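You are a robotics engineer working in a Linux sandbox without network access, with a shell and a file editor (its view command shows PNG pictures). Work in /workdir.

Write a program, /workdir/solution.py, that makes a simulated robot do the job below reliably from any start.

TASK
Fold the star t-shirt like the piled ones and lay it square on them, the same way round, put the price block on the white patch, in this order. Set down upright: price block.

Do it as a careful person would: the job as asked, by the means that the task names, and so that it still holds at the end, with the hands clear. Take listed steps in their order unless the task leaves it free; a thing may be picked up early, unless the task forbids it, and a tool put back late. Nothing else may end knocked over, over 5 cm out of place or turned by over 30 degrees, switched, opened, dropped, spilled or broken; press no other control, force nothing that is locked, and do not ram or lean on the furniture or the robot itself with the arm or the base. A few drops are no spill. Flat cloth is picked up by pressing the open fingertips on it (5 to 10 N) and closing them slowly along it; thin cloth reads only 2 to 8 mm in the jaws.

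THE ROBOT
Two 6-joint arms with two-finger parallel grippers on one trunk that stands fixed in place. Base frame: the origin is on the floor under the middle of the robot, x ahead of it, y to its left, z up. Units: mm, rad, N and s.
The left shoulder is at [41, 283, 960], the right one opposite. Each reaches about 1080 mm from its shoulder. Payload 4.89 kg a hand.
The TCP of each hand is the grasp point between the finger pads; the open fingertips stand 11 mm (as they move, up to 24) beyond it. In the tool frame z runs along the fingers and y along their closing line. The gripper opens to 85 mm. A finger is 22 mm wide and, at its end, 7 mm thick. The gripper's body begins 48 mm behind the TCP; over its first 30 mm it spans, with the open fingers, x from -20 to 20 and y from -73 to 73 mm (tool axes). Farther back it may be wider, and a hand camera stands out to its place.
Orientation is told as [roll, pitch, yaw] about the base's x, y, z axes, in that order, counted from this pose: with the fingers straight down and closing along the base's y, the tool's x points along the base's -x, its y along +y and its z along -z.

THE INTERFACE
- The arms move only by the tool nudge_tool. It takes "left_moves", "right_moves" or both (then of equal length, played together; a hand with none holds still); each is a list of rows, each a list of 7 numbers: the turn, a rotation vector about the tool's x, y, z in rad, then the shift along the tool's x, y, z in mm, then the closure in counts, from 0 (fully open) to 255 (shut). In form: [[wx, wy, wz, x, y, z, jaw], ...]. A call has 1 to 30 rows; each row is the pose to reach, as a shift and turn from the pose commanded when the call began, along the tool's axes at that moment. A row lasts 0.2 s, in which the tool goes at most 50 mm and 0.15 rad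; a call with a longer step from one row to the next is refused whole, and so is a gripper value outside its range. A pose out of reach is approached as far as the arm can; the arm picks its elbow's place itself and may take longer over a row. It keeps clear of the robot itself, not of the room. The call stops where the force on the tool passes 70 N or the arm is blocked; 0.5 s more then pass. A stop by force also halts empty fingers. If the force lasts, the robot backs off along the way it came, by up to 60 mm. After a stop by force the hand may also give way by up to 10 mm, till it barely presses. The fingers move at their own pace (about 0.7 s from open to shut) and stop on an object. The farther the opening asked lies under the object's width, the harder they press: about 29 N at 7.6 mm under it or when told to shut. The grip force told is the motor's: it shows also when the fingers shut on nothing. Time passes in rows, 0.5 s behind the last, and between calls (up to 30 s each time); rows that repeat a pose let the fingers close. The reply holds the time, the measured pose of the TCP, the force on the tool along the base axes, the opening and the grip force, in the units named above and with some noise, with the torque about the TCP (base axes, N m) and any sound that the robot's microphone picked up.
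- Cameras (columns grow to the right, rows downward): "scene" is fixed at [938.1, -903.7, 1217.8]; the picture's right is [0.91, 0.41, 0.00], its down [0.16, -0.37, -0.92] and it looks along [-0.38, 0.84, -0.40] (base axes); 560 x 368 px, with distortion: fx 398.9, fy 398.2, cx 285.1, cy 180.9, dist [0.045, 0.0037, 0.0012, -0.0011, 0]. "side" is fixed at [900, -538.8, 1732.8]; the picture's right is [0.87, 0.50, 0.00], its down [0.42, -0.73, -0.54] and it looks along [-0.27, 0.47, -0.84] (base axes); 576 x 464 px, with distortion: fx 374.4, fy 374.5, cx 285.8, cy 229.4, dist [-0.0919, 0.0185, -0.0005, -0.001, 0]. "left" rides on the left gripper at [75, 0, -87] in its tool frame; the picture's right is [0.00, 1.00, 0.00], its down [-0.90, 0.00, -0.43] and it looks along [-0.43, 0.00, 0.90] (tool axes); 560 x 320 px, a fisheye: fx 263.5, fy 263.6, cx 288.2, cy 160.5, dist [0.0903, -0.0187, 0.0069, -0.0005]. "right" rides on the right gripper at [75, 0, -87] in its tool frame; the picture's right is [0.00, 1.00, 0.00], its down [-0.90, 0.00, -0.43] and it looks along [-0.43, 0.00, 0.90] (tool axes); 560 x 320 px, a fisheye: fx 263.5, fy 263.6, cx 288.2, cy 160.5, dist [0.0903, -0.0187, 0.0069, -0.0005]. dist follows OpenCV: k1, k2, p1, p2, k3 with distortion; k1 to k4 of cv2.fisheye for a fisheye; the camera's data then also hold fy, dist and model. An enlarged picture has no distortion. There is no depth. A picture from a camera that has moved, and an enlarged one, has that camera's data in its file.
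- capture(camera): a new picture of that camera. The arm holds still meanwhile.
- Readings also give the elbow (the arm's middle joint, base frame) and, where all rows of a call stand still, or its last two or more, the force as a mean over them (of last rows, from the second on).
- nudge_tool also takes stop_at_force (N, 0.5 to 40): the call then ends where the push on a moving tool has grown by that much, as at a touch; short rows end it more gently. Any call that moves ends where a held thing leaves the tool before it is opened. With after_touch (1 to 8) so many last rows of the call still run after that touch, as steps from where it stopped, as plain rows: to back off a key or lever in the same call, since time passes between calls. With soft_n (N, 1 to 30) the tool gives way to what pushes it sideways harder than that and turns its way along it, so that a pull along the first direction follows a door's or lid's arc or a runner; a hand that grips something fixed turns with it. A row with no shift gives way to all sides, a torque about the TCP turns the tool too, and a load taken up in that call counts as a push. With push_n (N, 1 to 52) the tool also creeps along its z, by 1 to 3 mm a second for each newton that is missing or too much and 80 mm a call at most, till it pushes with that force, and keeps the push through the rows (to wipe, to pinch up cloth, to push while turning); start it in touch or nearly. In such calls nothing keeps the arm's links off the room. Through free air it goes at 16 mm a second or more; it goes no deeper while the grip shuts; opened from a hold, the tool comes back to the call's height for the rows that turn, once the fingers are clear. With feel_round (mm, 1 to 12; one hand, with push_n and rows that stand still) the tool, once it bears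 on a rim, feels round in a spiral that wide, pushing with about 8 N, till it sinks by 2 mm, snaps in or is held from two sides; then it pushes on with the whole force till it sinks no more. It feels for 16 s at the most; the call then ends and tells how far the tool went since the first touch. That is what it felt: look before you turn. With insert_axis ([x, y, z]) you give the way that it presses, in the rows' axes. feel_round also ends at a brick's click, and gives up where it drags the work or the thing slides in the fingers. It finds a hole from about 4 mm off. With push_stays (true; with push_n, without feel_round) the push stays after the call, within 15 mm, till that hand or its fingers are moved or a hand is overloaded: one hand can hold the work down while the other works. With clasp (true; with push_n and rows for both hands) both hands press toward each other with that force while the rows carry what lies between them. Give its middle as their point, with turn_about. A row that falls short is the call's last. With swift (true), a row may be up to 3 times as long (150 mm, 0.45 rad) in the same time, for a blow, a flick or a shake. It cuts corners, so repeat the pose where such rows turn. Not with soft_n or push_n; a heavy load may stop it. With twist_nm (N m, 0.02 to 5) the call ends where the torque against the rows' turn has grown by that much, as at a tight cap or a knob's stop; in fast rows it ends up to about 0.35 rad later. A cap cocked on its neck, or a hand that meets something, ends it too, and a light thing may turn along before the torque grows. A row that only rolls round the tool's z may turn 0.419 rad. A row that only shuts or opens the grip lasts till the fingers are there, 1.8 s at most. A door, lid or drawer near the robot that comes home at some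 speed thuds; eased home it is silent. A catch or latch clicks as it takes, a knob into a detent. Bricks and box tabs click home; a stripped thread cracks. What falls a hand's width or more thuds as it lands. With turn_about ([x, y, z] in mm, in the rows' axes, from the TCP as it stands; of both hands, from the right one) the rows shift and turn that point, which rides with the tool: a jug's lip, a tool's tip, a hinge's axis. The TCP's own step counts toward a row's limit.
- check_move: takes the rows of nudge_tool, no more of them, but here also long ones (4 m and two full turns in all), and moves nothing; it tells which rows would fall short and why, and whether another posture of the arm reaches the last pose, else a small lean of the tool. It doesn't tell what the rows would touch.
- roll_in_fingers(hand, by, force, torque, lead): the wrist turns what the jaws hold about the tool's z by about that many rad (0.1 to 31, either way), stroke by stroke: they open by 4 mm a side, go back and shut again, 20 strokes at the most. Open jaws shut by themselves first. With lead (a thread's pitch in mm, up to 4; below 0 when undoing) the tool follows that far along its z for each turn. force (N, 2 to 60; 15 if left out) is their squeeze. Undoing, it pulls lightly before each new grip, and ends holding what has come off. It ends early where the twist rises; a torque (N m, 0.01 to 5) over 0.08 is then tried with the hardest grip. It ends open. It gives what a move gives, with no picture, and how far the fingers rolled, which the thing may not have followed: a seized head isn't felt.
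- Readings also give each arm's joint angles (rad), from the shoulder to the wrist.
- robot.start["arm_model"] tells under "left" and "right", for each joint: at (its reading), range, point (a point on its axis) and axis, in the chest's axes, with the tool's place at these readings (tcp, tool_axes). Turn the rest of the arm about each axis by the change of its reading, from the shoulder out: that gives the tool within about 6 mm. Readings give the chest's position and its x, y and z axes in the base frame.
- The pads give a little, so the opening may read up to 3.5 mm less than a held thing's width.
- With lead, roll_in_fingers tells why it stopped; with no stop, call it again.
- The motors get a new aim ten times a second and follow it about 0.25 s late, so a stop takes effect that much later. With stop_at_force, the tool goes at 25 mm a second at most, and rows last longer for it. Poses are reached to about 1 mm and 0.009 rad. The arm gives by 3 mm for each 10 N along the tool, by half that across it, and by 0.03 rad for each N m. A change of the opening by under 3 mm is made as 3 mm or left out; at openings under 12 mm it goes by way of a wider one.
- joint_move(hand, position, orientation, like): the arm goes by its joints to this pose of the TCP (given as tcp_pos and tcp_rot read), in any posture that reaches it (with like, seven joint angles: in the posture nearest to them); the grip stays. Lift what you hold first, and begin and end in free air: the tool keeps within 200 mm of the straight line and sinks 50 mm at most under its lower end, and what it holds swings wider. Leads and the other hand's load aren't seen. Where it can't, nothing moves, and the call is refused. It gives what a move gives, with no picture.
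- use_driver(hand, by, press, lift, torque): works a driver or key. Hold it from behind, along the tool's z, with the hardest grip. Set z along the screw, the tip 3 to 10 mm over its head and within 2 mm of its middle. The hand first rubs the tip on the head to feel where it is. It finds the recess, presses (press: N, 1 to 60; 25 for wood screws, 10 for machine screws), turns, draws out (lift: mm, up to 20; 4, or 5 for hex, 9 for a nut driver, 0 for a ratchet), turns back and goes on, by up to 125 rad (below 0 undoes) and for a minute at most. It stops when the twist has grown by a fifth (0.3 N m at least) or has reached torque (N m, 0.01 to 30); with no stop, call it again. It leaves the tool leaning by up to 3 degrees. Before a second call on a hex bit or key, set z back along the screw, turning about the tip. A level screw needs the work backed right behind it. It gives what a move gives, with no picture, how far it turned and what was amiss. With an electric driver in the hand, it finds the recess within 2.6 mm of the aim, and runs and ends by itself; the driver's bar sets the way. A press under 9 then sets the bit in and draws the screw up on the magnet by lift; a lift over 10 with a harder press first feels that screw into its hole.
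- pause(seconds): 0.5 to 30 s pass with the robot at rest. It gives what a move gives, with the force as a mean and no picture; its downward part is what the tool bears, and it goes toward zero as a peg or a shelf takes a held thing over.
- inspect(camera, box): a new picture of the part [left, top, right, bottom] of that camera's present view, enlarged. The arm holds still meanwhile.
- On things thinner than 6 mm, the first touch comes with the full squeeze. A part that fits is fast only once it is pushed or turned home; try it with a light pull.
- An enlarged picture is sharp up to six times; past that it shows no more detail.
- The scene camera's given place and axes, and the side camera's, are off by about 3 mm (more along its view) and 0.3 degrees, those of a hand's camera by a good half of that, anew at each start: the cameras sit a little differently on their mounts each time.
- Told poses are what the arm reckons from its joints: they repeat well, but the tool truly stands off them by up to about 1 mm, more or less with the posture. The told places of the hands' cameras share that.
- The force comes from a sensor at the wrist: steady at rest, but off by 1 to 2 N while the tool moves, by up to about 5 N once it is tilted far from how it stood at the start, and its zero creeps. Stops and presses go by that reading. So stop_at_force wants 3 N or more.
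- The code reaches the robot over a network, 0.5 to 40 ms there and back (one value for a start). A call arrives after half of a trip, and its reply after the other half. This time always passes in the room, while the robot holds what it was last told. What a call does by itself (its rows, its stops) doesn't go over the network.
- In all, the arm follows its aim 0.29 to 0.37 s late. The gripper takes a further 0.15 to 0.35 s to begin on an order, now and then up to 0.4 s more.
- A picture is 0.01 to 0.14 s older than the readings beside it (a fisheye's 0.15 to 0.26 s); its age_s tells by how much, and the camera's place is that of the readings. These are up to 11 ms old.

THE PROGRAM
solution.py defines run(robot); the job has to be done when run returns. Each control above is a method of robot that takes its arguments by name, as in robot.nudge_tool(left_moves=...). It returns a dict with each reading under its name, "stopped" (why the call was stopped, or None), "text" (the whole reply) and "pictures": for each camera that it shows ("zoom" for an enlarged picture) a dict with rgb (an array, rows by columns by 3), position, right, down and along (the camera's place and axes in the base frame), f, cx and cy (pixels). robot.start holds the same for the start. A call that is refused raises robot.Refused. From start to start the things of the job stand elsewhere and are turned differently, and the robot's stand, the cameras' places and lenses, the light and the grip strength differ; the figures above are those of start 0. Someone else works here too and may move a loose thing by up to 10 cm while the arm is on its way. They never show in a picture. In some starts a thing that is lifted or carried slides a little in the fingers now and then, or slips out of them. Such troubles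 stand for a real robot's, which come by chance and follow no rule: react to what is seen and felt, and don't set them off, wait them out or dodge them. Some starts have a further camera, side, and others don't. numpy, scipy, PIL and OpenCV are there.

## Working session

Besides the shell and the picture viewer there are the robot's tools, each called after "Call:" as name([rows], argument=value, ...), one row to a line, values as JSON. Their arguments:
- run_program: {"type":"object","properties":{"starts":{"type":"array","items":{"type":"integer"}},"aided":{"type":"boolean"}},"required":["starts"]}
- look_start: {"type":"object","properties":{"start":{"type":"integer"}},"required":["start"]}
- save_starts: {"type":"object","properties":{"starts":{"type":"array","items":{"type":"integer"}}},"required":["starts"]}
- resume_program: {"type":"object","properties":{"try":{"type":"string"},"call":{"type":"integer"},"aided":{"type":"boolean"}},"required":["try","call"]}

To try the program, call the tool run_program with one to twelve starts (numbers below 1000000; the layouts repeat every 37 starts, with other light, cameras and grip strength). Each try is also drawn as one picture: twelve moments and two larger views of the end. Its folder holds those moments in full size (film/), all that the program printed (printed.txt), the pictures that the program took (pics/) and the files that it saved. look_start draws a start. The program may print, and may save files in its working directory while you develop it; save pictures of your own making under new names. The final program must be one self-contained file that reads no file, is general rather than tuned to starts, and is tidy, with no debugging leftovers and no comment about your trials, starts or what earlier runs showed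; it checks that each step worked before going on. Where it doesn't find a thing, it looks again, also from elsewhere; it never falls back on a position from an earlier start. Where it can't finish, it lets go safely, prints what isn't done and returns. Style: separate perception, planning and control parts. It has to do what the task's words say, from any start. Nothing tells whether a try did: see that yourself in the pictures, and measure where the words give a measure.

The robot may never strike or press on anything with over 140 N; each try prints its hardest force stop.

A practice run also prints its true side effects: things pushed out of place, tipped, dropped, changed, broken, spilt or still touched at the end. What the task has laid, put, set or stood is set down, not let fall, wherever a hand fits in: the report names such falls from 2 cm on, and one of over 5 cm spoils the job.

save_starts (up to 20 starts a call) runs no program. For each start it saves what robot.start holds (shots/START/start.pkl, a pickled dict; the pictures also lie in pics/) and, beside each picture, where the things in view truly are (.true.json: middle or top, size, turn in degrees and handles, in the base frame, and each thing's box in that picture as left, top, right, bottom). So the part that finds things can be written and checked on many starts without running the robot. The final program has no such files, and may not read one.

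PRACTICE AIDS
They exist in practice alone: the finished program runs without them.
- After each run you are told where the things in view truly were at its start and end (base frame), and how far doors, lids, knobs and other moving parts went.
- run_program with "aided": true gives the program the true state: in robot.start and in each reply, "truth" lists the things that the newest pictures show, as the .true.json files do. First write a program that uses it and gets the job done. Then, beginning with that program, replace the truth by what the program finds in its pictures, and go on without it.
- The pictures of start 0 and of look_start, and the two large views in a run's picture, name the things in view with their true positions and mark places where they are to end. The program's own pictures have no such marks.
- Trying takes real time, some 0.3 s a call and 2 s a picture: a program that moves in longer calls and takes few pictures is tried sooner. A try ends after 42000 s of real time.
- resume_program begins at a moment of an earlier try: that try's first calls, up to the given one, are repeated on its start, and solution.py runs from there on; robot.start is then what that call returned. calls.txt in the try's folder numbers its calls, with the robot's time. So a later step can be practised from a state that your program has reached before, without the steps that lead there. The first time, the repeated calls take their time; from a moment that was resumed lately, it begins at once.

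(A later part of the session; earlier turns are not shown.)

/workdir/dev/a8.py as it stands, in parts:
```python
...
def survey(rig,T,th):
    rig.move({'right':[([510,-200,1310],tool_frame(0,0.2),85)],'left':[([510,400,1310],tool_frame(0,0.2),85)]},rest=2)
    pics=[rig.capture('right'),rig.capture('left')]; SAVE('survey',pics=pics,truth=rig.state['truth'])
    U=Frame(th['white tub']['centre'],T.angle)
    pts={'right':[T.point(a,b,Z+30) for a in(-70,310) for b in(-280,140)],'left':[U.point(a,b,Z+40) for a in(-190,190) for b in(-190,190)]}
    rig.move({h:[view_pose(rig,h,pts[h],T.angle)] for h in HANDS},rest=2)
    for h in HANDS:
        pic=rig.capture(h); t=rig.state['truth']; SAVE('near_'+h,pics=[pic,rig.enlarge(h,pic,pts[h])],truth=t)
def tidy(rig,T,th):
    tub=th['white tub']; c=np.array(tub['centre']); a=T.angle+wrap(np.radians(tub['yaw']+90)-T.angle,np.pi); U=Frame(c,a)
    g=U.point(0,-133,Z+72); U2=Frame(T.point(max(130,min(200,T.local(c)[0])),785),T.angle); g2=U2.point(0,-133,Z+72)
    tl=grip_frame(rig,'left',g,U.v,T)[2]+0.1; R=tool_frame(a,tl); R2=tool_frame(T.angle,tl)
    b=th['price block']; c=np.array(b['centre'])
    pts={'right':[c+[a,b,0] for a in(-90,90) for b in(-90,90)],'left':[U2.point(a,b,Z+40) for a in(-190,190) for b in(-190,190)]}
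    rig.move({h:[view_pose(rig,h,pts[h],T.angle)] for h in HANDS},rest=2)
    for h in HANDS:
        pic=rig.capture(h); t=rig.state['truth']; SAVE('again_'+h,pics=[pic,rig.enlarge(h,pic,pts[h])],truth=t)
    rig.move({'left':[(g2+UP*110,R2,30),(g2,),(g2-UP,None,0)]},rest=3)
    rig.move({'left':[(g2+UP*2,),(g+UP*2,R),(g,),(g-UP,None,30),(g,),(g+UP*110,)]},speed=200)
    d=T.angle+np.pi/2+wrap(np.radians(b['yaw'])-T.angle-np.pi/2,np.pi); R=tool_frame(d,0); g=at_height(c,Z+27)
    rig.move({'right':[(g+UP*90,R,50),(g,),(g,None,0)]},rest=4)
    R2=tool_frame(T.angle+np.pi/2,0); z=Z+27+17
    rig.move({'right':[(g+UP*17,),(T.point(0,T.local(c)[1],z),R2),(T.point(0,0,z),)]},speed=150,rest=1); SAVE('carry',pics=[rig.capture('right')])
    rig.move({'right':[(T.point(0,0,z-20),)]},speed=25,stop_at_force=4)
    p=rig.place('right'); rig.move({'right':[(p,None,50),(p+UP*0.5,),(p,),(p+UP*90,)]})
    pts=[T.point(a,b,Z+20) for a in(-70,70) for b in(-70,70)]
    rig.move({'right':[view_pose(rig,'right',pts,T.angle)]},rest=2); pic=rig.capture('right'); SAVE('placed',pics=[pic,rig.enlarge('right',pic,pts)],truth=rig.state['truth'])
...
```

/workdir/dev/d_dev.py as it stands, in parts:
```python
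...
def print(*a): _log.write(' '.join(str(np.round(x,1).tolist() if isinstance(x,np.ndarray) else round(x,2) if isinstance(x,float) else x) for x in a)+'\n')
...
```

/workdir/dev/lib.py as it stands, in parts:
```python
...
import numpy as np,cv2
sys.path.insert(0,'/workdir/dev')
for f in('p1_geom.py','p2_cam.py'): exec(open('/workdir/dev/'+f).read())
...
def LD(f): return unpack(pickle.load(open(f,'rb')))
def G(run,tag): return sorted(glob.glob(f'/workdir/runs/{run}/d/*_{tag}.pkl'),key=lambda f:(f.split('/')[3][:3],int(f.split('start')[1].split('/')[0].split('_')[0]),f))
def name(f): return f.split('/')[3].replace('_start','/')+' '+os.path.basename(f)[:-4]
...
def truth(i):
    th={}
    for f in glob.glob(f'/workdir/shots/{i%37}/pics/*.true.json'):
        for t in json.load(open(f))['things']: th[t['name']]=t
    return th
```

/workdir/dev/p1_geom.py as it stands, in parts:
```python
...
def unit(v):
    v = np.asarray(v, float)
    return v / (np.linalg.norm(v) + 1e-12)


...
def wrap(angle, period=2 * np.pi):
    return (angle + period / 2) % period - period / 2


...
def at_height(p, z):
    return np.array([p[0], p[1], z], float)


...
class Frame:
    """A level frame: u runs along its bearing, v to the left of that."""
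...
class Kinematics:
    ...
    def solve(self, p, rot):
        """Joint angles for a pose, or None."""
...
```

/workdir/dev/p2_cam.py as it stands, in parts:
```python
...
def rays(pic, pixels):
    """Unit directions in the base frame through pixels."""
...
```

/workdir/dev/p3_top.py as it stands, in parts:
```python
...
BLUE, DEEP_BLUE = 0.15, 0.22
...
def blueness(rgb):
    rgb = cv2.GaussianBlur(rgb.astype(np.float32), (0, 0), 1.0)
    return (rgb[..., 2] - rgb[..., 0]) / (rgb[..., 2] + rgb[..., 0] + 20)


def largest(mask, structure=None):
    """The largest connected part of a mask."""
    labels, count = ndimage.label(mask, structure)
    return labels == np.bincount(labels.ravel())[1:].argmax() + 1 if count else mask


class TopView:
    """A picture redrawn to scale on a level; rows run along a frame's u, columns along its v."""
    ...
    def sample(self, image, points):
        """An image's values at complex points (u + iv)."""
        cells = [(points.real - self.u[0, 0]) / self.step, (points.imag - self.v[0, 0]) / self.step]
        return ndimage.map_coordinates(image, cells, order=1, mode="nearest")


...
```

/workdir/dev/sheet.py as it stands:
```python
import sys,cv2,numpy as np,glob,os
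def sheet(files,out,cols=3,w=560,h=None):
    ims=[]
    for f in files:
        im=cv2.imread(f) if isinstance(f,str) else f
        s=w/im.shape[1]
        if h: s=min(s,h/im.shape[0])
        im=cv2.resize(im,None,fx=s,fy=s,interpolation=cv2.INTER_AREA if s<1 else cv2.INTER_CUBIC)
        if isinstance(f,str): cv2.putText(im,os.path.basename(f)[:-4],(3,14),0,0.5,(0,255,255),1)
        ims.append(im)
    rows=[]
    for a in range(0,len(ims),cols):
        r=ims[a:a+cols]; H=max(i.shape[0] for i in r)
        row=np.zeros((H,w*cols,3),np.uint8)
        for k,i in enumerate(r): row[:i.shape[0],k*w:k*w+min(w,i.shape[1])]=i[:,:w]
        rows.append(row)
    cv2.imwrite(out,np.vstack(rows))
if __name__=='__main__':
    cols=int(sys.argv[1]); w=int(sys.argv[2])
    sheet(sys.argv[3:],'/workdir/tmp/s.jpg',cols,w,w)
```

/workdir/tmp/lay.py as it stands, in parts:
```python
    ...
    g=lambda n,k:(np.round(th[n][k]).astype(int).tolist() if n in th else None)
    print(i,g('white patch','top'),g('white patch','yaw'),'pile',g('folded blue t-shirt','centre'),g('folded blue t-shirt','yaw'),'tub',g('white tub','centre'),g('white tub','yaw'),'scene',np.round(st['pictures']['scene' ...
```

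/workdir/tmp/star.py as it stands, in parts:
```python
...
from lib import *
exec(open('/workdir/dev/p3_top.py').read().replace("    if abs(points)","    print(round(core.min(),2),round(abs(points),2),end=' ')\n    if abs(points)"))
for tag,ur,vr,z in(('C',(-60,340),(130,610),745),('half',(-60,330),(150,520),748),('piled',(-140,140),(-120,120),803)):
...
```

View /workdir/tmp/s.jpg

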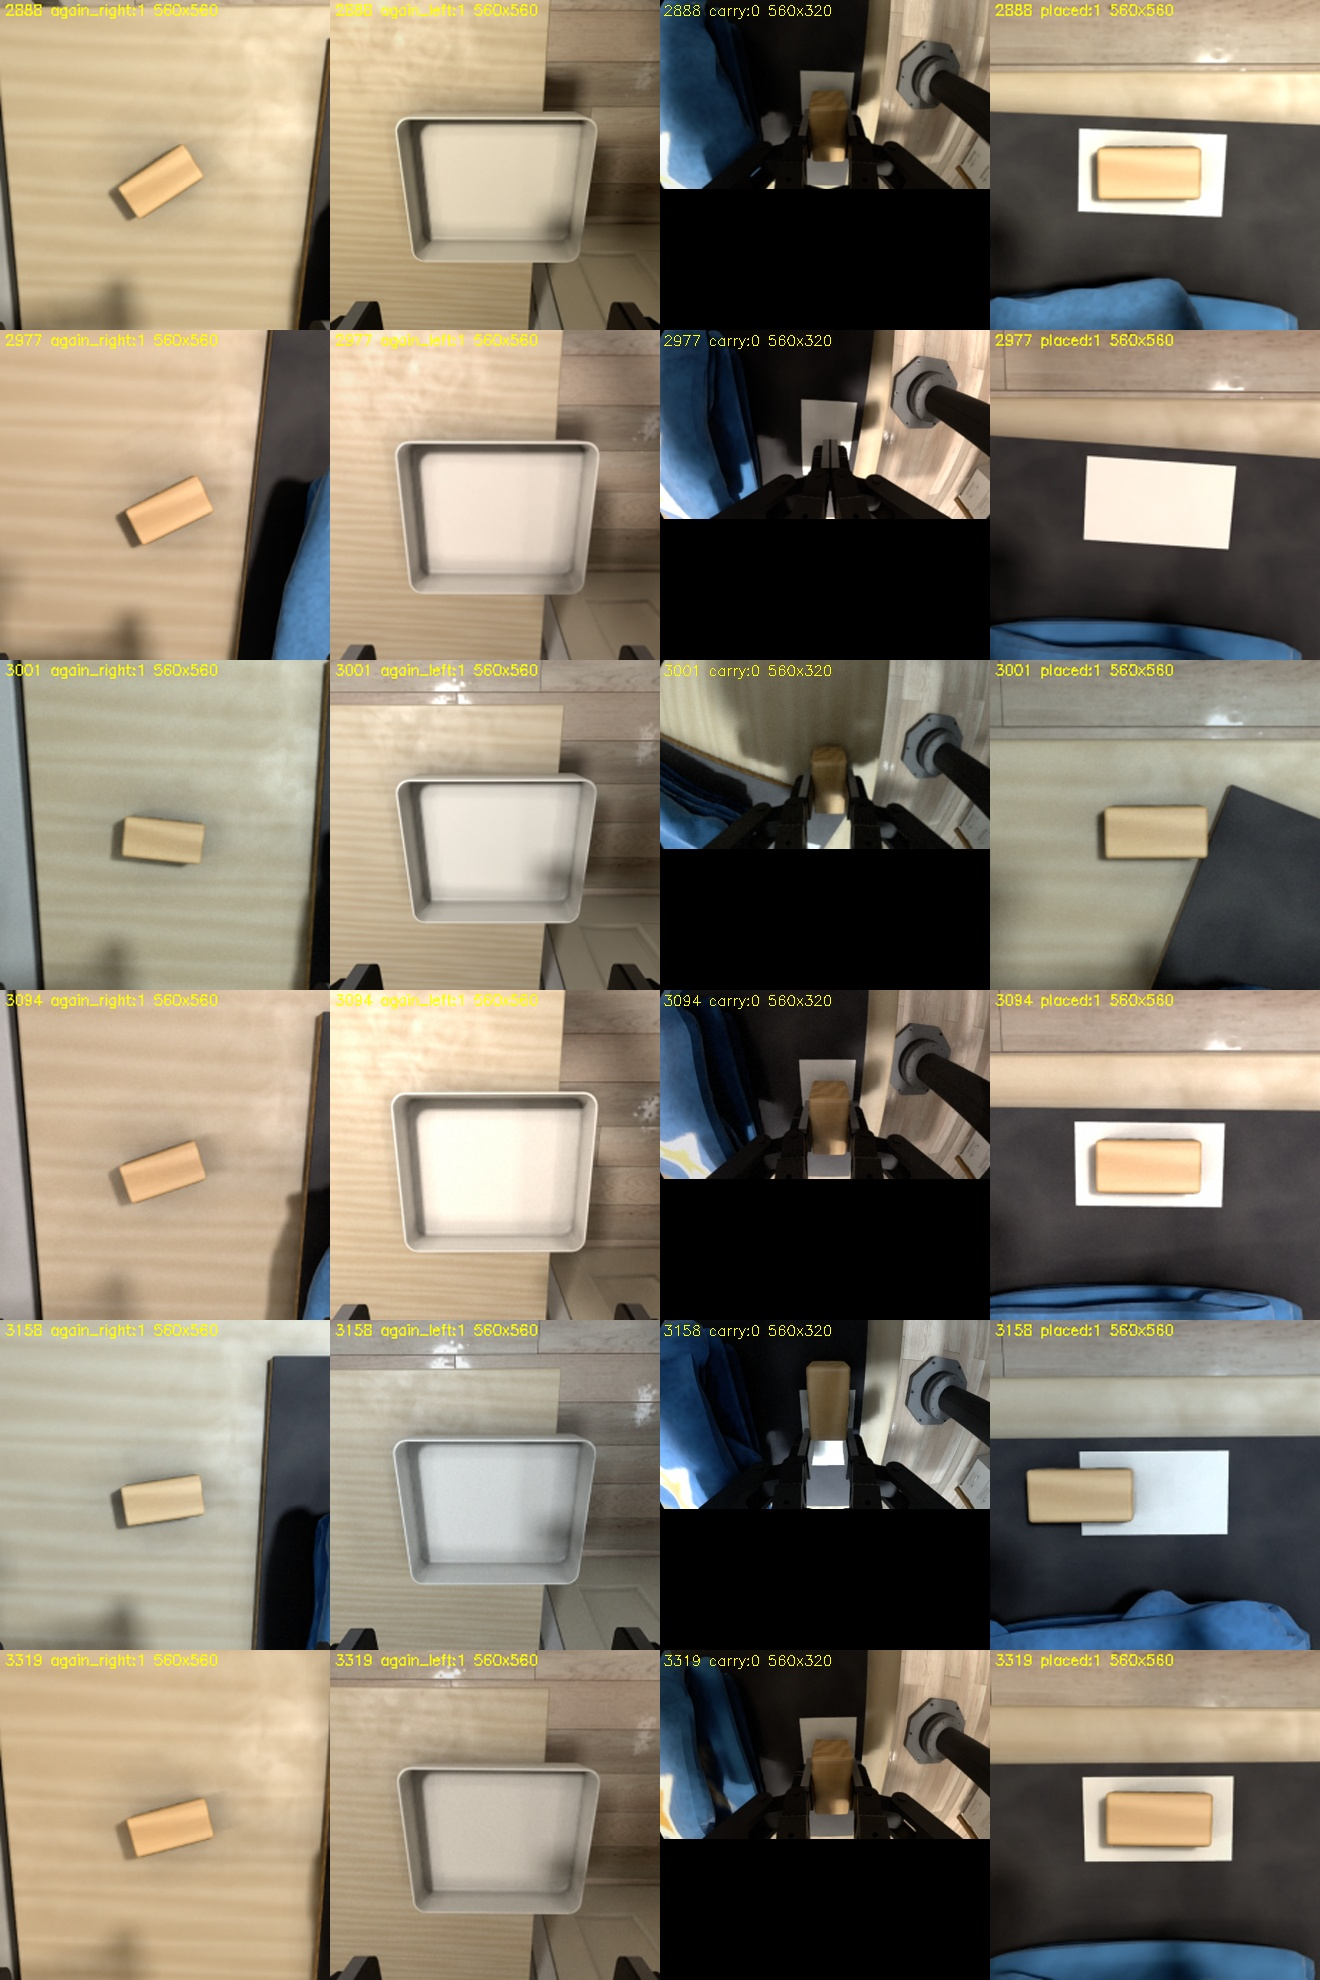

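```bash
cd /workdir; cat > dev/p6_things.py <<'E'


PATCH_SIZE, PILE_SIZE, BLOCK_SIZE, TUB_SIZE = (45, 80), (229, 189), (52, 26), (217, 267)
BOARD_HEIGHT, BLOCK_HEIGHT, TUB_HEIGHT = 8.0, 30.0, 80.0


def triangulate(pics, points):
    """Where the rays from the pictures' cameras through these points meet, and by how much they miss it."""
    across = [np.eye(3) - np.outer(d := unit(p - pic["position"]), d) for pic, p in zip(pics, points)]
    point = np.linalg.solve(sum(across), sum(m @ pic["position"] for m, pic in zip(across, pics)))
    return point, max(np.linalg.norm(m @ (point - pic["position"])) for m, pic in zip(across, pics))


def sight_star(pic):
    """A point on the ray to the largest print that blue cloth surrounds, or None."""
    blue = blueness(pic["rgb"]) > BLUE
    star = largest(ndimage.binary_fill_holes(blue) & ~blue)
    return pic["position"] + rays(pic, ndimage.center_of_mass(star)[::-1])[0] if star.sum() > 50 else None


def against_ring(depth):
    inside, ring = depth > 0, (depth <= 0) & (depth > -9)
    return inside / inside.sum() - ring / ring.sum()


def along_outline(depth):
    line = np.exp(-(depth / 2.5)**2)
    return line / line.sum()


def best_rectangle(view, size, layers, rounding=0.0):
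    """The frame and the score of the rectangle that fits a top view best.

    A layer is an image with a function that weighs its cells by their depth in the rectangle."""
    span = np.arange(-(n := int((np.hypot(*size) / 2 + 10) / view.step)), n + 1) * view.step

    def scores(angle):
        cells = (span[:, None] + 1j * span) * np.exp(-1j * angle)
        a, b = np.abs(cells.real) - size[0] / 2 + rounding, np.abs(cells.imag) - size[1] / 2 + rounding
        depth = rounding - np.hypot(np.maximum(a, 0), np.maximum(b, 0)) - np.minimum(np.maximum(a, b), 0)
        return sum(cv2.filter2D(image.astype(np.float32), -1, weigh(depth)) for image, weigh in layers) * view.seen

    angle = 0.0
    for turns in np.linspace(-np.pi / 2, np.pi / 2, 40), np.linspace(-0.06, 0.06, 9):
        angle = max(angle + turns, key=lambda a: scores(a).max())
    best = (score := scores(angle)).argmax()
    return Frame(view.frame.point(view.u.flat[best], view.v.flat[best]), view.frame.angle + angle), score.max()


def find_patch(view):
    """The white patch's frame, or None."""
    white = np.log(view.rgb.min(-1) + 20.0) - np.abs(blueness(view.rgb))
    frame, score = best_rectangle(view, PATCH_SIZE, [(white, against_ring)])
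    return frame if score > 0.6 else None


def find_pile(view):
    """The frame of the piled shirts, or None."""
    frame, score = best_rectangle(view, PILE_SIZE, [(blueness(view.rgb) > DEEP_BLUE, against_ring)], 12)
    return frame if score > 0.5 else None


def find_tub(view):
    """The frame of the tub's rim, a thin white line, or None."""
    white = np.log(view.rgb.min(-1) + 20.0)
    thin = np.minimum(white - ndimage.grey_opening(white, int(11 / view.step) | 1), 0.2)
    frame, score = best_rectangle(view, TUB_SIZE, [(thin, along_outline)], 18)
    return frame if score > 0.06 else None


def find_block(view):
    """The frame of the price block's top, which is redder than the table and has sharp edges, or None."""
    light = np.log(cv2.GaussianBlur(view.rgb.astype(np.float32), (0, 0), 1.0 / view.step) + 10)
    warmth = light[..., 0] - light[..., 2]
    table = np.median(warmth[view.seen & (warmth > 0.1)]) if (view.seen & (warmth > 0.1)).any() else 0.0
    slope = np.linalg.norm(np.gradient(light, view.step, axis=(0, 1)), axis=0).max(-1)
    layers = [(np.clip((warmth - table) / 0.12, 0, 1), against_ring), (np.minimum(slope / 0.03, 1), along_outline)]
    frame, score = best_rectangle(view, BLOCK_SIZE, layers, 2)
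    return frame if score > 1.15 else None


def find_edge(view, table):
    """The frame whose v axis is the table's edge, with u pointing onto the table, in a view of the colour table."""
    light = np.log(view.rgb + 10.0)
    apart = light - np.log(table + 10.0)
    foreign = np.minimum(np.abs(apart[..., 1] - apart[..., 2]) + np.abs(apart[..., 0] - 2 * apart[..., 1] + apart[..., 2]), 0.25)
    step = ndimage.gaussian_filter1d(-foreign, 4 / view.step, axis=0, order=1) * view.seen
    v = view.v[0] - view.v[0].mean()

    def scores(slope):
        return view.sample(step, view.u + slope * v + 1j * view.v).mean(1)

    slope = max(np.arange(-0.2, 0.2, 0.005), key=lambda s: scores(s).max())
    return Frame(view.frame.point(view.u[scores(slope).argmax(), 0], view.v[0].mean()), view.frame.angle - np.arctan(slope)), scores(slope).max()
E
cat > tmp/things.py <<'E'
import sys,time,re; sys.path.insert(0,'/workdir/dev')
from lib import *
exec(open('/workdir/dev/p3_top.py').read())
exec(re.sub(r'return frame if score > [\d.]+ else None','return frame,score',open('/workdir/dev/p6_things.py').read()))
def err(F,t,key='centre',off=0): return np.r_[(F.origin[:2]-t[key][:2]),wrap(np.degrees(F.angle)-t['yaw']-off,180)].round().astype(int).tolist()
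for f in G('017_*','survey'):
    s=int(name(f).split('/')[1].split()[0]); d=LD(f); th=truth(s); nr=LD(G(f'017_start{s}','near_right')[0]); nl=LD(G(f'017_start{s}','near_left')[0])
    for t in nr['truth']+nl['truth']:
        if not t['name'].startswith('folded') or t['centre'][2]>770: th[t['name']]=t
    t0=time.time(); star,miss=triangulate(d['pics'],[sight_star(p) for p in d['pics']]); F=Frame(star,0)
    ps=[find_patch(TopView(p,F,(-220,220),(-220,220),star[2]-42,2.0)) for p in d['pics']]
    pa,m2=triangulate(d['pics'],[at_height(p[0].origin,star[2]-42) for p in ps]); t1=time.time()-t0
    T=Frame(th['white patch']['top'],0); z=nr['pics'][1]
    P=find_patch(TopView(z,T,(-70,70),(-80,80),748,1.0)); Q=find_pile(TopView(z,T,(20,330),(-140,140),788,2.0)); B=find_block(TopView(z,T,(-40,300),(-320,130),770))
    U=find_tub(TopView(nl['pics'][1],T,(-70,420),(330,900),820,2.0)); U2=find_tub(TopView(d['pics'][1],T,(-70,420),(330,900),820,2.0))
    print(s,'star z',star[2].round(),round(miss),'patch z',pa[2].round(),round(m2),'d',(star[2]-pa[2]).round(),[round(float(p[1]),2) for p in ps],'| patch',err(P[0],th['white patch'],'top',90),round(P[1],2),'pile',err(Q[0],th['folded blue t-shirt'],off=90),round(Q[1],2),'block',err(B[0],th['price block']),round(B[1],2),'tub',err(U[0],th['white tub'],off=90),round(U[1],3),err(U2[0],th['white tub'],off=90),round(U2[1],3),round(t1,1),round(time.time()-t0,1))
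    o=[]
    for tag in('again_right','placed'):
        for g in G(f'017_start{s}',tag):
            a=LD(g); b=[t for t in a['truth'] if t['name']=='price block']
            B=find_block(TopView(a['pics'][1],Frame(b[0]['centre'] if b else T.origin,0),(-110,110),(-110,110),b[0]['centre'][2]+15 if b else 778)); o+=[tag,b and err(B[0],b[0]),round(B[1],2)]
    for g in G(f'017_start{s}','again_left'):
        a=LD(g); b=[t for t in a['truth'] if t['name']=='white tub'][0]; U=find_tub(TopView(a['pics'][1],Frame(b['centre'],0),(-220,220),(-220,220),820,2.0)); o+=['tub',err(U[0],b,off=90),round(U[1],3)]
    o+=['none:',round(find_block(TopView(d['pics'][1],T,(-40,300),(100,400),770))[1],2),round(find_block(TopView(z,T,(-40,300),(-130,130),770))[1],2),round(find_tub(TopView(d['pics'][0],T,(-70,420),(-300,400),820,2.0))[1],3),round(find_patch(TopView(d['pics'][0],T,(50,420),(-300,400),748,2.0))[1],2)]
    print('    ',*o)
E
python3 tmp/things.py
```

```text
2888 star z 776.0 2 patch z 739.0 3 d 37.0 [0.69, 0.72] | patch [3, -4, 0] 1.09 pile [-8, -10, 2] 0.71 block [2, -2, 1] 1.66 tub [-2, -1, 0] 0.111 [-6, -3, 0] 0.048 0.3 1.5
     again_right [1, -4, 0] 1.81 placed [0, -4, 1] 1.94 tub [-4, 0, -1] 0.107 none: 0.93 1.5 0.024 0.43
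2932 star z 781.0 2 patch z 746.0 2 d 34.0 [1.13, 0.77] | patch [-1, -2, 0] 1.1 pile [-8, -7, 2] 0.73 block [0, 0, -2] 1.55 tub [1, -3, 0] 0.106 [-1, -5, 0] 0.081 0.3 1.5
     none: 0.87 1.53 0.037 0.55
2977 star z 780.0 0 patch z 747.0 1 d 34.0 [0.77, 0.63] | patch [-1, 2, 0] 1.08 pile [-10, 2, -3] 0.72 block [-2, 4, -1] 1.71 tub [2, 1, -1] 0.124 [-2, -3, -1] 0.04 0.3 1.4Traceback (most recent call last):
  File "/workdir/tmp/things.py", line 23, in <module>
    a=LD(g); b=[t for t in a['truth'] if t['name']=='white tub'][0]; U=find_tub(TopView(a['pics'][1],Frame(b['centre'],0),(-220,220),(-220,220),820,2.0)); o+=['tub',err(U[0],b,off=90),round(U[1],3)]
               ~~~~~~~~~~~~~~~~~~~~~~~~~~~~~~~~~~~~~~~~~~~~~~~~~^^^
IndexError: list index out of range
```

```bash
cd /workdir; ls; ls dev tmp runs; wc -l dev/*.py; cat dev/build.sh; cat dev/p1_geom.py dev/p2_cam.py
```

```text
__pycache__
dev
pics
runs
shots
solution.py
start0
tmp
dev:
a1.py
a2.py
a3.py
a4.py
a5.py
a6.py
a7.py
a8.py
base0.py
build.sh
clear.py
d_dev.py
e1.py
e2.py
e3.py
e4.py
e5.py
edges.json
fake.py
fake_sil.py
grid.py
h.py
h2.py
kin0.py
lib.py
p1_geom.py
p2_cam.py
p3_top.py
p4_rig.py
p5_hang.py
p6_things.py
sheet.py
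tops.py
util.py

runs:
003_start0
004_start0
004_start6
004_start9
005_start0
005_start31
005_start6
005_start9
006_start0
006_start6
006_start9
007_start6
008_start2
009_start118
009_start127
009_start137
009_start17
009_start2
009_start41
009_start48
009_start60
009_start79
009_start87
009_start9
009_start99
010_start150
010_start194
010_start239
010_start263
010_start307
010_start356
010_start375
010_start420
010_start469
010_start488
010_start534
010_start581
011_start1006
011_start1052
011_start1099
011_start668
011_start712
011_start757
011_start781
011_start825
011_start874
011_start893
011_start938
011_start987
012_start1112
012_start1156
012_start1201
012_start1225
012_start1269
012_start1318
012_start1337
012_start1382
012_start1431
012_start1450
012_start1496
012_start1543
013_start1556
013_start1600
013_start1645
013_start1669
013_start1713
013_start1762
013_start1781
013_start1826
013_start1875
013_start1894
013_start1940
013_start1987
014_start2000
014_start2044
014_start2089
014_start2113
014_start2157
014_start2206
014_start2225
014_start2270
014_start2319
014_start2338
014_start2384
014_start2431
015_start0
015_start2
015_start31
016_start2444
016_start2488
016_start2533
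016_start2557
016_start2601
016_start2650
016_start2669
016_start2714
016_start2763
016_start2782
016_start2828
016_start2875
017_start2888
017_start2932
017_start2977
017_start3001
017_start3045
017_start3094
017_start3113
017_start3158
017_start3207
017_start3226
017_start3272
017_start3319

tmp:
C.jpg
cap.pkl
cap.py
cap2.py
cap3.py
diag.jpg
fake
hang.py
hang2.py
hang3.py
lay.py
m.py
packet.jpg
piled.jpg
r.py
s.jpg
s1.jpg
s2.jpg
scene0.jpg
scene12.jpg
scene24.jpg
scene36.jpg
side0.jpg
side12.jpg
side24.jpg
side36.jpg
star.py
strip.jpg
things.py
v.py
   144 dev/a1.py
   199 dev/a2.py
   130 dev/a3.py
   109 dev/a4.py
   127 dev/a5.py
   188 dev/a6.py
   145 dev/a7.py
   191 dev/a8.py
   104 dev/base0.py
     6 dev/clear.py
    36 dev/d_dev.py
    22 dev/e1.py
    36 dev/e2.py
    30 dev/e3.py
    23 dev/e4.py
    18 dev/e5.py
    78 dev/fake.py
    17 dev/fake_sil.py
    14 dev/grid.py
    86 dev/h.py
    62 dev/h2.py
    33 dev/kin0.py
    28 dev/lib.py
   119 dev/p1_geom.py
    39 dev/p2_cam.py
   112 dev/p3_top.py
   110 dev/p4_rig.py
    32 dev/p5_hang.py
    94 dev/p6_things.py
    20 dev/sheet.py
     7 dev/tops.py
    25 dev/util.py
  2384 total
#!/bin/bash
cd /workdir/dev; cat "$@" > ../solution.py; python3 -m py_compile ../solution.py && echo built
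import cv2
import numpy as np
from scipy import ndimage, optimize
from scipy.spatial.transform import Rotation

HANDS = ("left", "right")
OTHER = {"left": "right", "right": "left"}
UP = np.array([0.0, 0.0, 1.0])
FINGERS_DOWN = np.diag([-1.0, 1.0, -1.0])


class Trouble(Exception):
    """A step did not work out."""


# --------------------------------------------------------------------------
# Geometry
# --------------------------------------------------------------------------

def unit(v):
    v = np.asarray(v, float)
    return v / (np.linalg.norm(v) + 1e-12)


def dist(a, b):
    return float(np.linalg.norm(np.asarray(a, float) - np.asarray(b, float)))


def turn(vector):
    """Rotation matrix of a rotation vector."""
    return cv2.Rodrigues(np.asarray(vector, float))[0]


def rotvec(matrix):
    return Rotation.from_matrix(matrix).as_rotvec()


def wrap(angle, period=2 * np.pi):
    return (angle + period / 2) % period - period / 2


def bearing(v):
    return float(np.arctan2(v[1], v[0]))


def heading(angle):
    return np.array([np.cos(angle), np.sin(angle), 0.0])


def at_height(p, z):
    return np.array([p[0], p[1], z], float)


def tool_frame(direction, tilt, spin=0.0):
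    """Fingers leaning by tilt towards the bearing direction, spun about their own axis.

    Without spin the jaws close level, across that bearing."""
    return turn(UP * direction) @ turn([0, -tilt, 0]) @ FINGERS_DOWN @ turn(UP * spin)


class Frame:
    """A level frame: u runs along its bearing, v to the left of that."""

    def __init__(self, origin, angle):
        self.origin, self.angle = at_height(origin, 0.0), float(angle)
        self.u, self.v = heading(angle), heading(angle + np.pi / 2)

    def point(self, u, v, z=0.0):
        return self.origin + u * self.u + v * self.v + z * UP

    def local(self, p):
        d = np.asarray(p, float)[..., :2] - self.origin[:2]
        return np.stack([d @ self.u[:2], d @ self.v[:2]], -1)


class Kinematics:
    """One arm's joints, to tell beforehand whether a pose can be reached."""

    JOINTS = [0, 1, 3, 4, 5, 6]

    def __init__(self, model, chest):
        self.rest = np.array(model["at"])[self.JOINTS]
        self.limits = np.array(model["range"])[self.JOINTS] + [0.08, -0.08]
        self.limits[2, 0] = 0.25
        self.points = np.array(model["point"])[self.JOINTS] + chest
        self.axes = np.array([unit(a) for a in model["axis"]])[self.JOINTS]
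        self.tcp = np.array(model["tcp"]) + chest
        self.tool = Rotation.from_matrix(np.array(model["tool_axes"]).T).as_matrix()
        self.base = self.points[0]

    def forward(self, q):
        rot, shift, points, axes = np.eye(3), np.zeros(3), [], []
        for point, axis, angle in zip(self.points, self.axes, q - self.rest):
            points.append(rot @ point + shift)
            axes.append(rot @ axis)
            step = turn(axis * angle)
            shift = rot @ (point - step @ point) + shift
            rot = rot @ step
        return rot @ self.tcp + shift, rot @ self.tool, np.array(points), np.array(axes)

    def solve(self, p, rot):
        """Joint angles for a pose, or None."""
        q = self.rest.copy()
        for _ in range(40):
            now, now_rot, points, axes = self.forward(q)
            error = np.r_[(p - now) / 300, cv2.Rodrigues(rot @ now_rot.T)[0].ravel()]
            if np.abs(error).max() < 2e-3:
                return q
            jac = np.vstack([np.cross(axes, now - points).T / 300, axes.T])
            step = jac.T @ np.linalg.solve(jac @ jac.T + 1e-3 * np.eye(6), error)
            q = np.clip(q + step * min(1, 0.5 / np.abs(step).max()), *self.limits.T)
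        return None

    def outward(self, p):
        """Bearing from the arm's base to a point."""
        return bearing(np.asarray(p) - self.base)

    def radius(self, p):
        return dist(p[:2], self.base[:2])


def project(pic, points):
    """Pixels (column, row) of points of the base frame; far outside for points behind."""
    d = np.asarray(points, float) - pic["position"]
    x, y, z = d @ pic["right"], d @ pic["down"], d @ pic["along"]
    k = pic.get("dist")
    if pic.get("model") == "fisheye":
        r = np.hypot(x, y) + 1e-9
        t = np.minimum(np.arctan2(r, z), 1.5)
        scale = t * (1 + t**2 * (k[0] + t**2 * (k[1] + t**2 * (k[2] + t**2 * k[3])))) / r
        x, y = x * scale, y * scale
    else:
        x, y = x / np.maximum(z, 1e-3), y / np.maximum(z, 1e-3)
        if k is not None:
            r2 = np.minimum(x * x + y * y, 1.5)
            scale = 1 + r2 * (k[0] + r2 * (k[1] + r2 * k[4]))
            x, y = (x * scale + 2 * k[2] * x * y + k[3] * (r2 + 2 * x * x),
                    y * scale + 2 * k[3] * x * y + k[2] * (r2 + 2 * y * y))
    pixels = np.stack([pic["cx"] + pic["f"] * x, pic["cy"] + pic.get("fy", pic["f"]) * y], -1)
    return np.clip(pixels, -1e4, 1e4)


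def rays(pic, pixels):
    """Unit directions in the base frame through pixels."""
    pixels = np.asarray(pixels, float).reshape(-1, 1, 2)
    lens = np.array([[pic["f"], 0, pic["cx"]], [0, pic.get("fy", pic["f"]), pic["cy"]], [0, 0, 1]])
    if pic.get("model") == "fisheye":
        flat = cv2.fisheye.undistortPoints(pixels, lens, np.asarray(pic["dist"], float))
    else:
        flat = cv2.undistortPoints(pixels, lens, np.asarray(pic.get("dist", np.zeros(5)), float))
    d = flat[:, 0, :1] * pic["right"] + flat[:, 0, 1:] * pic["down"] + pic["along"]
    return d / np.linalg.norm(d, axis=1, keepdims=True)


def on_level(pic, pixels, z):
    """Where the rays through pixels meet the height z."""
    d = rays(pic, pixels)
    return pic["position"] + d * ((z - pic["position"][2]) / np.minimum(d[:, 2], -1e-6))[:, None]
```

```bash
cd /workdir; cat dev/p3_top.py dev/p5_hang.py
```

```text
# One half of the flat shirt's outline, from the middle of the neck round to the middle of the hem,
# as (towards the collar, across), counted from midway between the collar's tips.
HALF_OUTLINE = [(-13, 0), (-10, 28), (0, 54), (-15, 73), (-25, 100), (-51, 155), (-68, 185), (-113, 253),
                (-198, 201), (-187, 163), (-440, 159), (-440, 0)]
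NECK, COLLAR_TIP, SHOULDER, SLEEVE_TIP, ARMPIT, HEM_CORNER, HEM = 0, 2, 4, 7, 9, 10, 11
OUTLINE_STEP = 3.0
STAR_DEPTH, STAR_RADIUS = 161.0, 57.0
BLUE, DEEP_BLUE = 0.15, 0.22


def resample(line, step=OUTLINE_STEP):
    """Evenly spaced points along a line of complex points."""
    run = np.r_[0, np.cumsum(np.abs(np.diff(line)))]
    at = np.arange(0, run[-1], step)
    return np.interp(at, run, line.real) + 1j * np.interp(at, run, line.imag)


def outline(first, last):
    """A stretch of the shirt's outline between two corners; those on its right side count below zero."""
    half = np.array([complex(*p) for p in HALF_OUTLINE])
    return resample(np.r_[half[:0:-1].conj(), half][HEM + first:HEM + last + 1])


def blueness(rgb):
    rgb = cv2.GaussianBlur(rgb.astype(np.float32), (0, 0), 1.0)
    return (rgb[..., 2] - rgb[..., 0]) / (rgb[..., 2] + rgb[..., 0] + 20)


def largest(mask, structure=None):
    """The largest connected part of a mask."""
    labels, count = ndimage.label(mask, structure)
    return labels == np.bincount(labels.ravel())[1:].argmax() + 1 if count else mask


class TopView:
    """A picture redrawn to scale on a level; rows run along a frame's u, columns along its v."""

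    def __init__(self, pic, frame, u_range, v_range, z, step=1.5):
        self.frame, self.z, self.step = frame, z, step
        self.u, self.v = np.meshgrid(np.arange(*u_range, step), np.arange(*v_range, step), indexing="ij")
        pixels = project(pic, frame.point(self.u[..., None], self.v[..., None], z)).astype(np.float32)
        self.rgb = cv2.remap(pic["rgb"], pixels[..., 0], pixels[..., 1], cv2.INTER_LINEAR)
        self.seen = ((pixels >= 0) & (pixels <= np.array(pic["rgb"].shape[1::-1]) - 1)).all(-1)

    def sample(self, image, points):
        """An image's values at complex points (u + iv)."""
        cells = [(points.real - self.u[0, 0]) / self.step, (points.imag - self.v[0, 0]) / self.step]
        return ndimage.map_coordinates(image, cells, order=1, mode="nearest")


class Silhouette:
    """The largest patch of a mask in a top view."""

    def __init__(self, view, mask):
        labels, count = ndimage.label(ndimage.binary_opening(mask, iterations=2))
        if not count:
            raise Trouble("the shirt is not in view")
        self.view = view
        self.mask = ndimage.binary_fill_holes(labels == np.bincount(labels.ravel())[1:].argmax() + 1)
        self.area = self.mask.sum() * view.step**2
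        inner, outer = (ndimage.distance_transform_edt(m) for m in (self.mask, ~self.mask))
        self.depth = ndimage.gaussian_filter(inner - outer, 0.8) * view.step
        cells = max(cv2.findContours(self.mask.astype(np.uint8), cv2.RETR_EXTERNAL, cv2.CHAIN_APPROX_NONE)[0], key=len)
        rim = (view.u + 1j * view.v)[cells[:, 0, 1], cells[:, 0, 0]]
        rim = ndimage.gaussian_filter1d(rim, 1.5, mode="wrap")
        self.rim = resample(rim if np.sum((rim.conj() * np.roll(rim, -1)).imag) > 0 else rim[::-1])

    def fit(self, shape, about=0.0, within=np.pi):
        """The frame in which a stretch of outline lies best on the rim, and the share of it that does.

        The frame's bearing is sought within that much of the bearing about."""
        middle = shape.mean()
        stretches = self.rim[(np.arange(len(self.rim))[:, None] + np.arange(len(shape))) % len(self.rim)]
        centres = stretches.mean(1)
        angles = np.angle(stretches @ (shape - middle).conj())

        def gaps(x):
            return self.view.sample(self.depth, x[0] + 1j * x[1] + np.exp(1j * x[2]) * (shape - middle))

        guesses = np.stack([centres.real, centres.imag, angles])
        cost = np.minimum(np.abs(gaps(guesses[..., None])), 15).mean(1)
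        cost += 15 * (np.abs(wrap(angles + self.view.frame.angle - about)) > within)
        lows = np.flatnonzero(cost == ndimage.minimum_filter1d(cost, 9, mode="wrap"))
        fits = [optimize.least_squares(gaps, guesses[:, i], loss="cauchy", f_scale=2.5, x_scale=[1, 1, 0.01])
                for i in lows[np.argsort(cost[lows])[:5]]]
        u, v, angle = (best := min(fits, key=lambda f: f.cost)).x
        origin = u + 1j * v - np.exp(1j * angle) * middle
        frame = self.view.frame
        return Frame(frame.point(origin.real, origin.imag), frame.angle + angle), np.mean(np.abs(best.fun) < 5)

    def rim_in(self, frame):
        return frame.local(self.view.frame.point(self.rim.real[:, None], self.rim.imag[:, None]))


def find_star(view, about):
    """The shirt's frame as told by the star on its chest, near the bearing about; None if no star shows."""
    tint, cells = blueness(view.rgb), view.u + 1j * view.v
    printed = np.clip((DEEP_BLUE - tint) / 0.14, 0, 1)
    on_cloth = ndimage.uniform_filter(printed, int(130 / view.step)) < 0.55
    core = np.where(on_cloth, ndimage.gaussian_filter(tint, 6 / view.step), 1)
    yellow = np.clip(core.min() + 0.2 - tint, 0, None) * (np.abs(cells - cells.flat[core.argmin()]) < 25)
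    if core.min() > 0 or not yellow.any():
        return None
    middle = np.average(cells, weights=yellow)
    weight = printed * (np.abs(cells - middle) < STAR_RADIUS - 9)
    points = np.sum(weight * (cells - middle)**5) / np.sum(weight * np.abs(cells - middle)**5)
    if abs(points) < 0.45:
        return None
    angle = about + wrap(view.frame.angle + np.angle(points) / 5 - about, 0.4 * np.pi)
    return Frame(view.frame.point(middle.real, middle.imag) + STAR_DEPTH * heading(angle), angle)


def cloth_mask(rgb):
    """The shirt's pixels: blue ones, and the black insides of its openings beside them."""
    blue = blueness(rgb) > DEEP_BLUE
    dark = cv2.GaussianBlur(rgb, (0, 0), 1.0).max(-1) < 35
    return ndimage.binary_dilation(blue, iterations=30, mask=blue | dark)


def lowest_tip(pics, top, floor, step=4.0):
    """The lowest tip of the shirt that hangs from top, carved from level pictures; of two, the nearer one."""
    across = np.arange(-180, 181, step)
    heights = np.arange(floor, top[2] - 120, step)
    grid = np.stack(np.meshgrid(top[0] + across, top[1] + across, heights, indexing="ij"), -1)
    cells = np.arange(grid.size // 3)
    for pic in pics:
        swaying = ndimage.maximum_filter1d(cloth_mask(pic["rgb"]), 9, axis=1)
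        pixels = project(pic, grid.reshape(-1, 3)[cells])
        cells = cells[ndimage.map_coordinates(swaying, pixels.T[::-1], order=0)]
    solid = np.zeros(grid.shape[:3], bool)
    solid.flat[cells] = True
    body = largest(solid, np.ones((3, 3, 3)))
    if body.sum() * step**3 < 2e4:
        return None
    low = np.flatnonzero(body.any((0, 1)))[0]
    labels, count = ndimage.label(body[..., low:low + 4], np.ones((3, 3, 3)))
    tips = []
    for k in range(1, count + 1):
        part = grid[..., low:low + 4, :][labels == k]
        z = part[:, 2].min()
        tips.append(at_height(np.average(part, 0, np.exp((z - part[:, 2]) / 2.5)), z))
    return min(tips, key=lambda p: p[2] + 0.1 * dist(p, pics[-1]["position"]))
```

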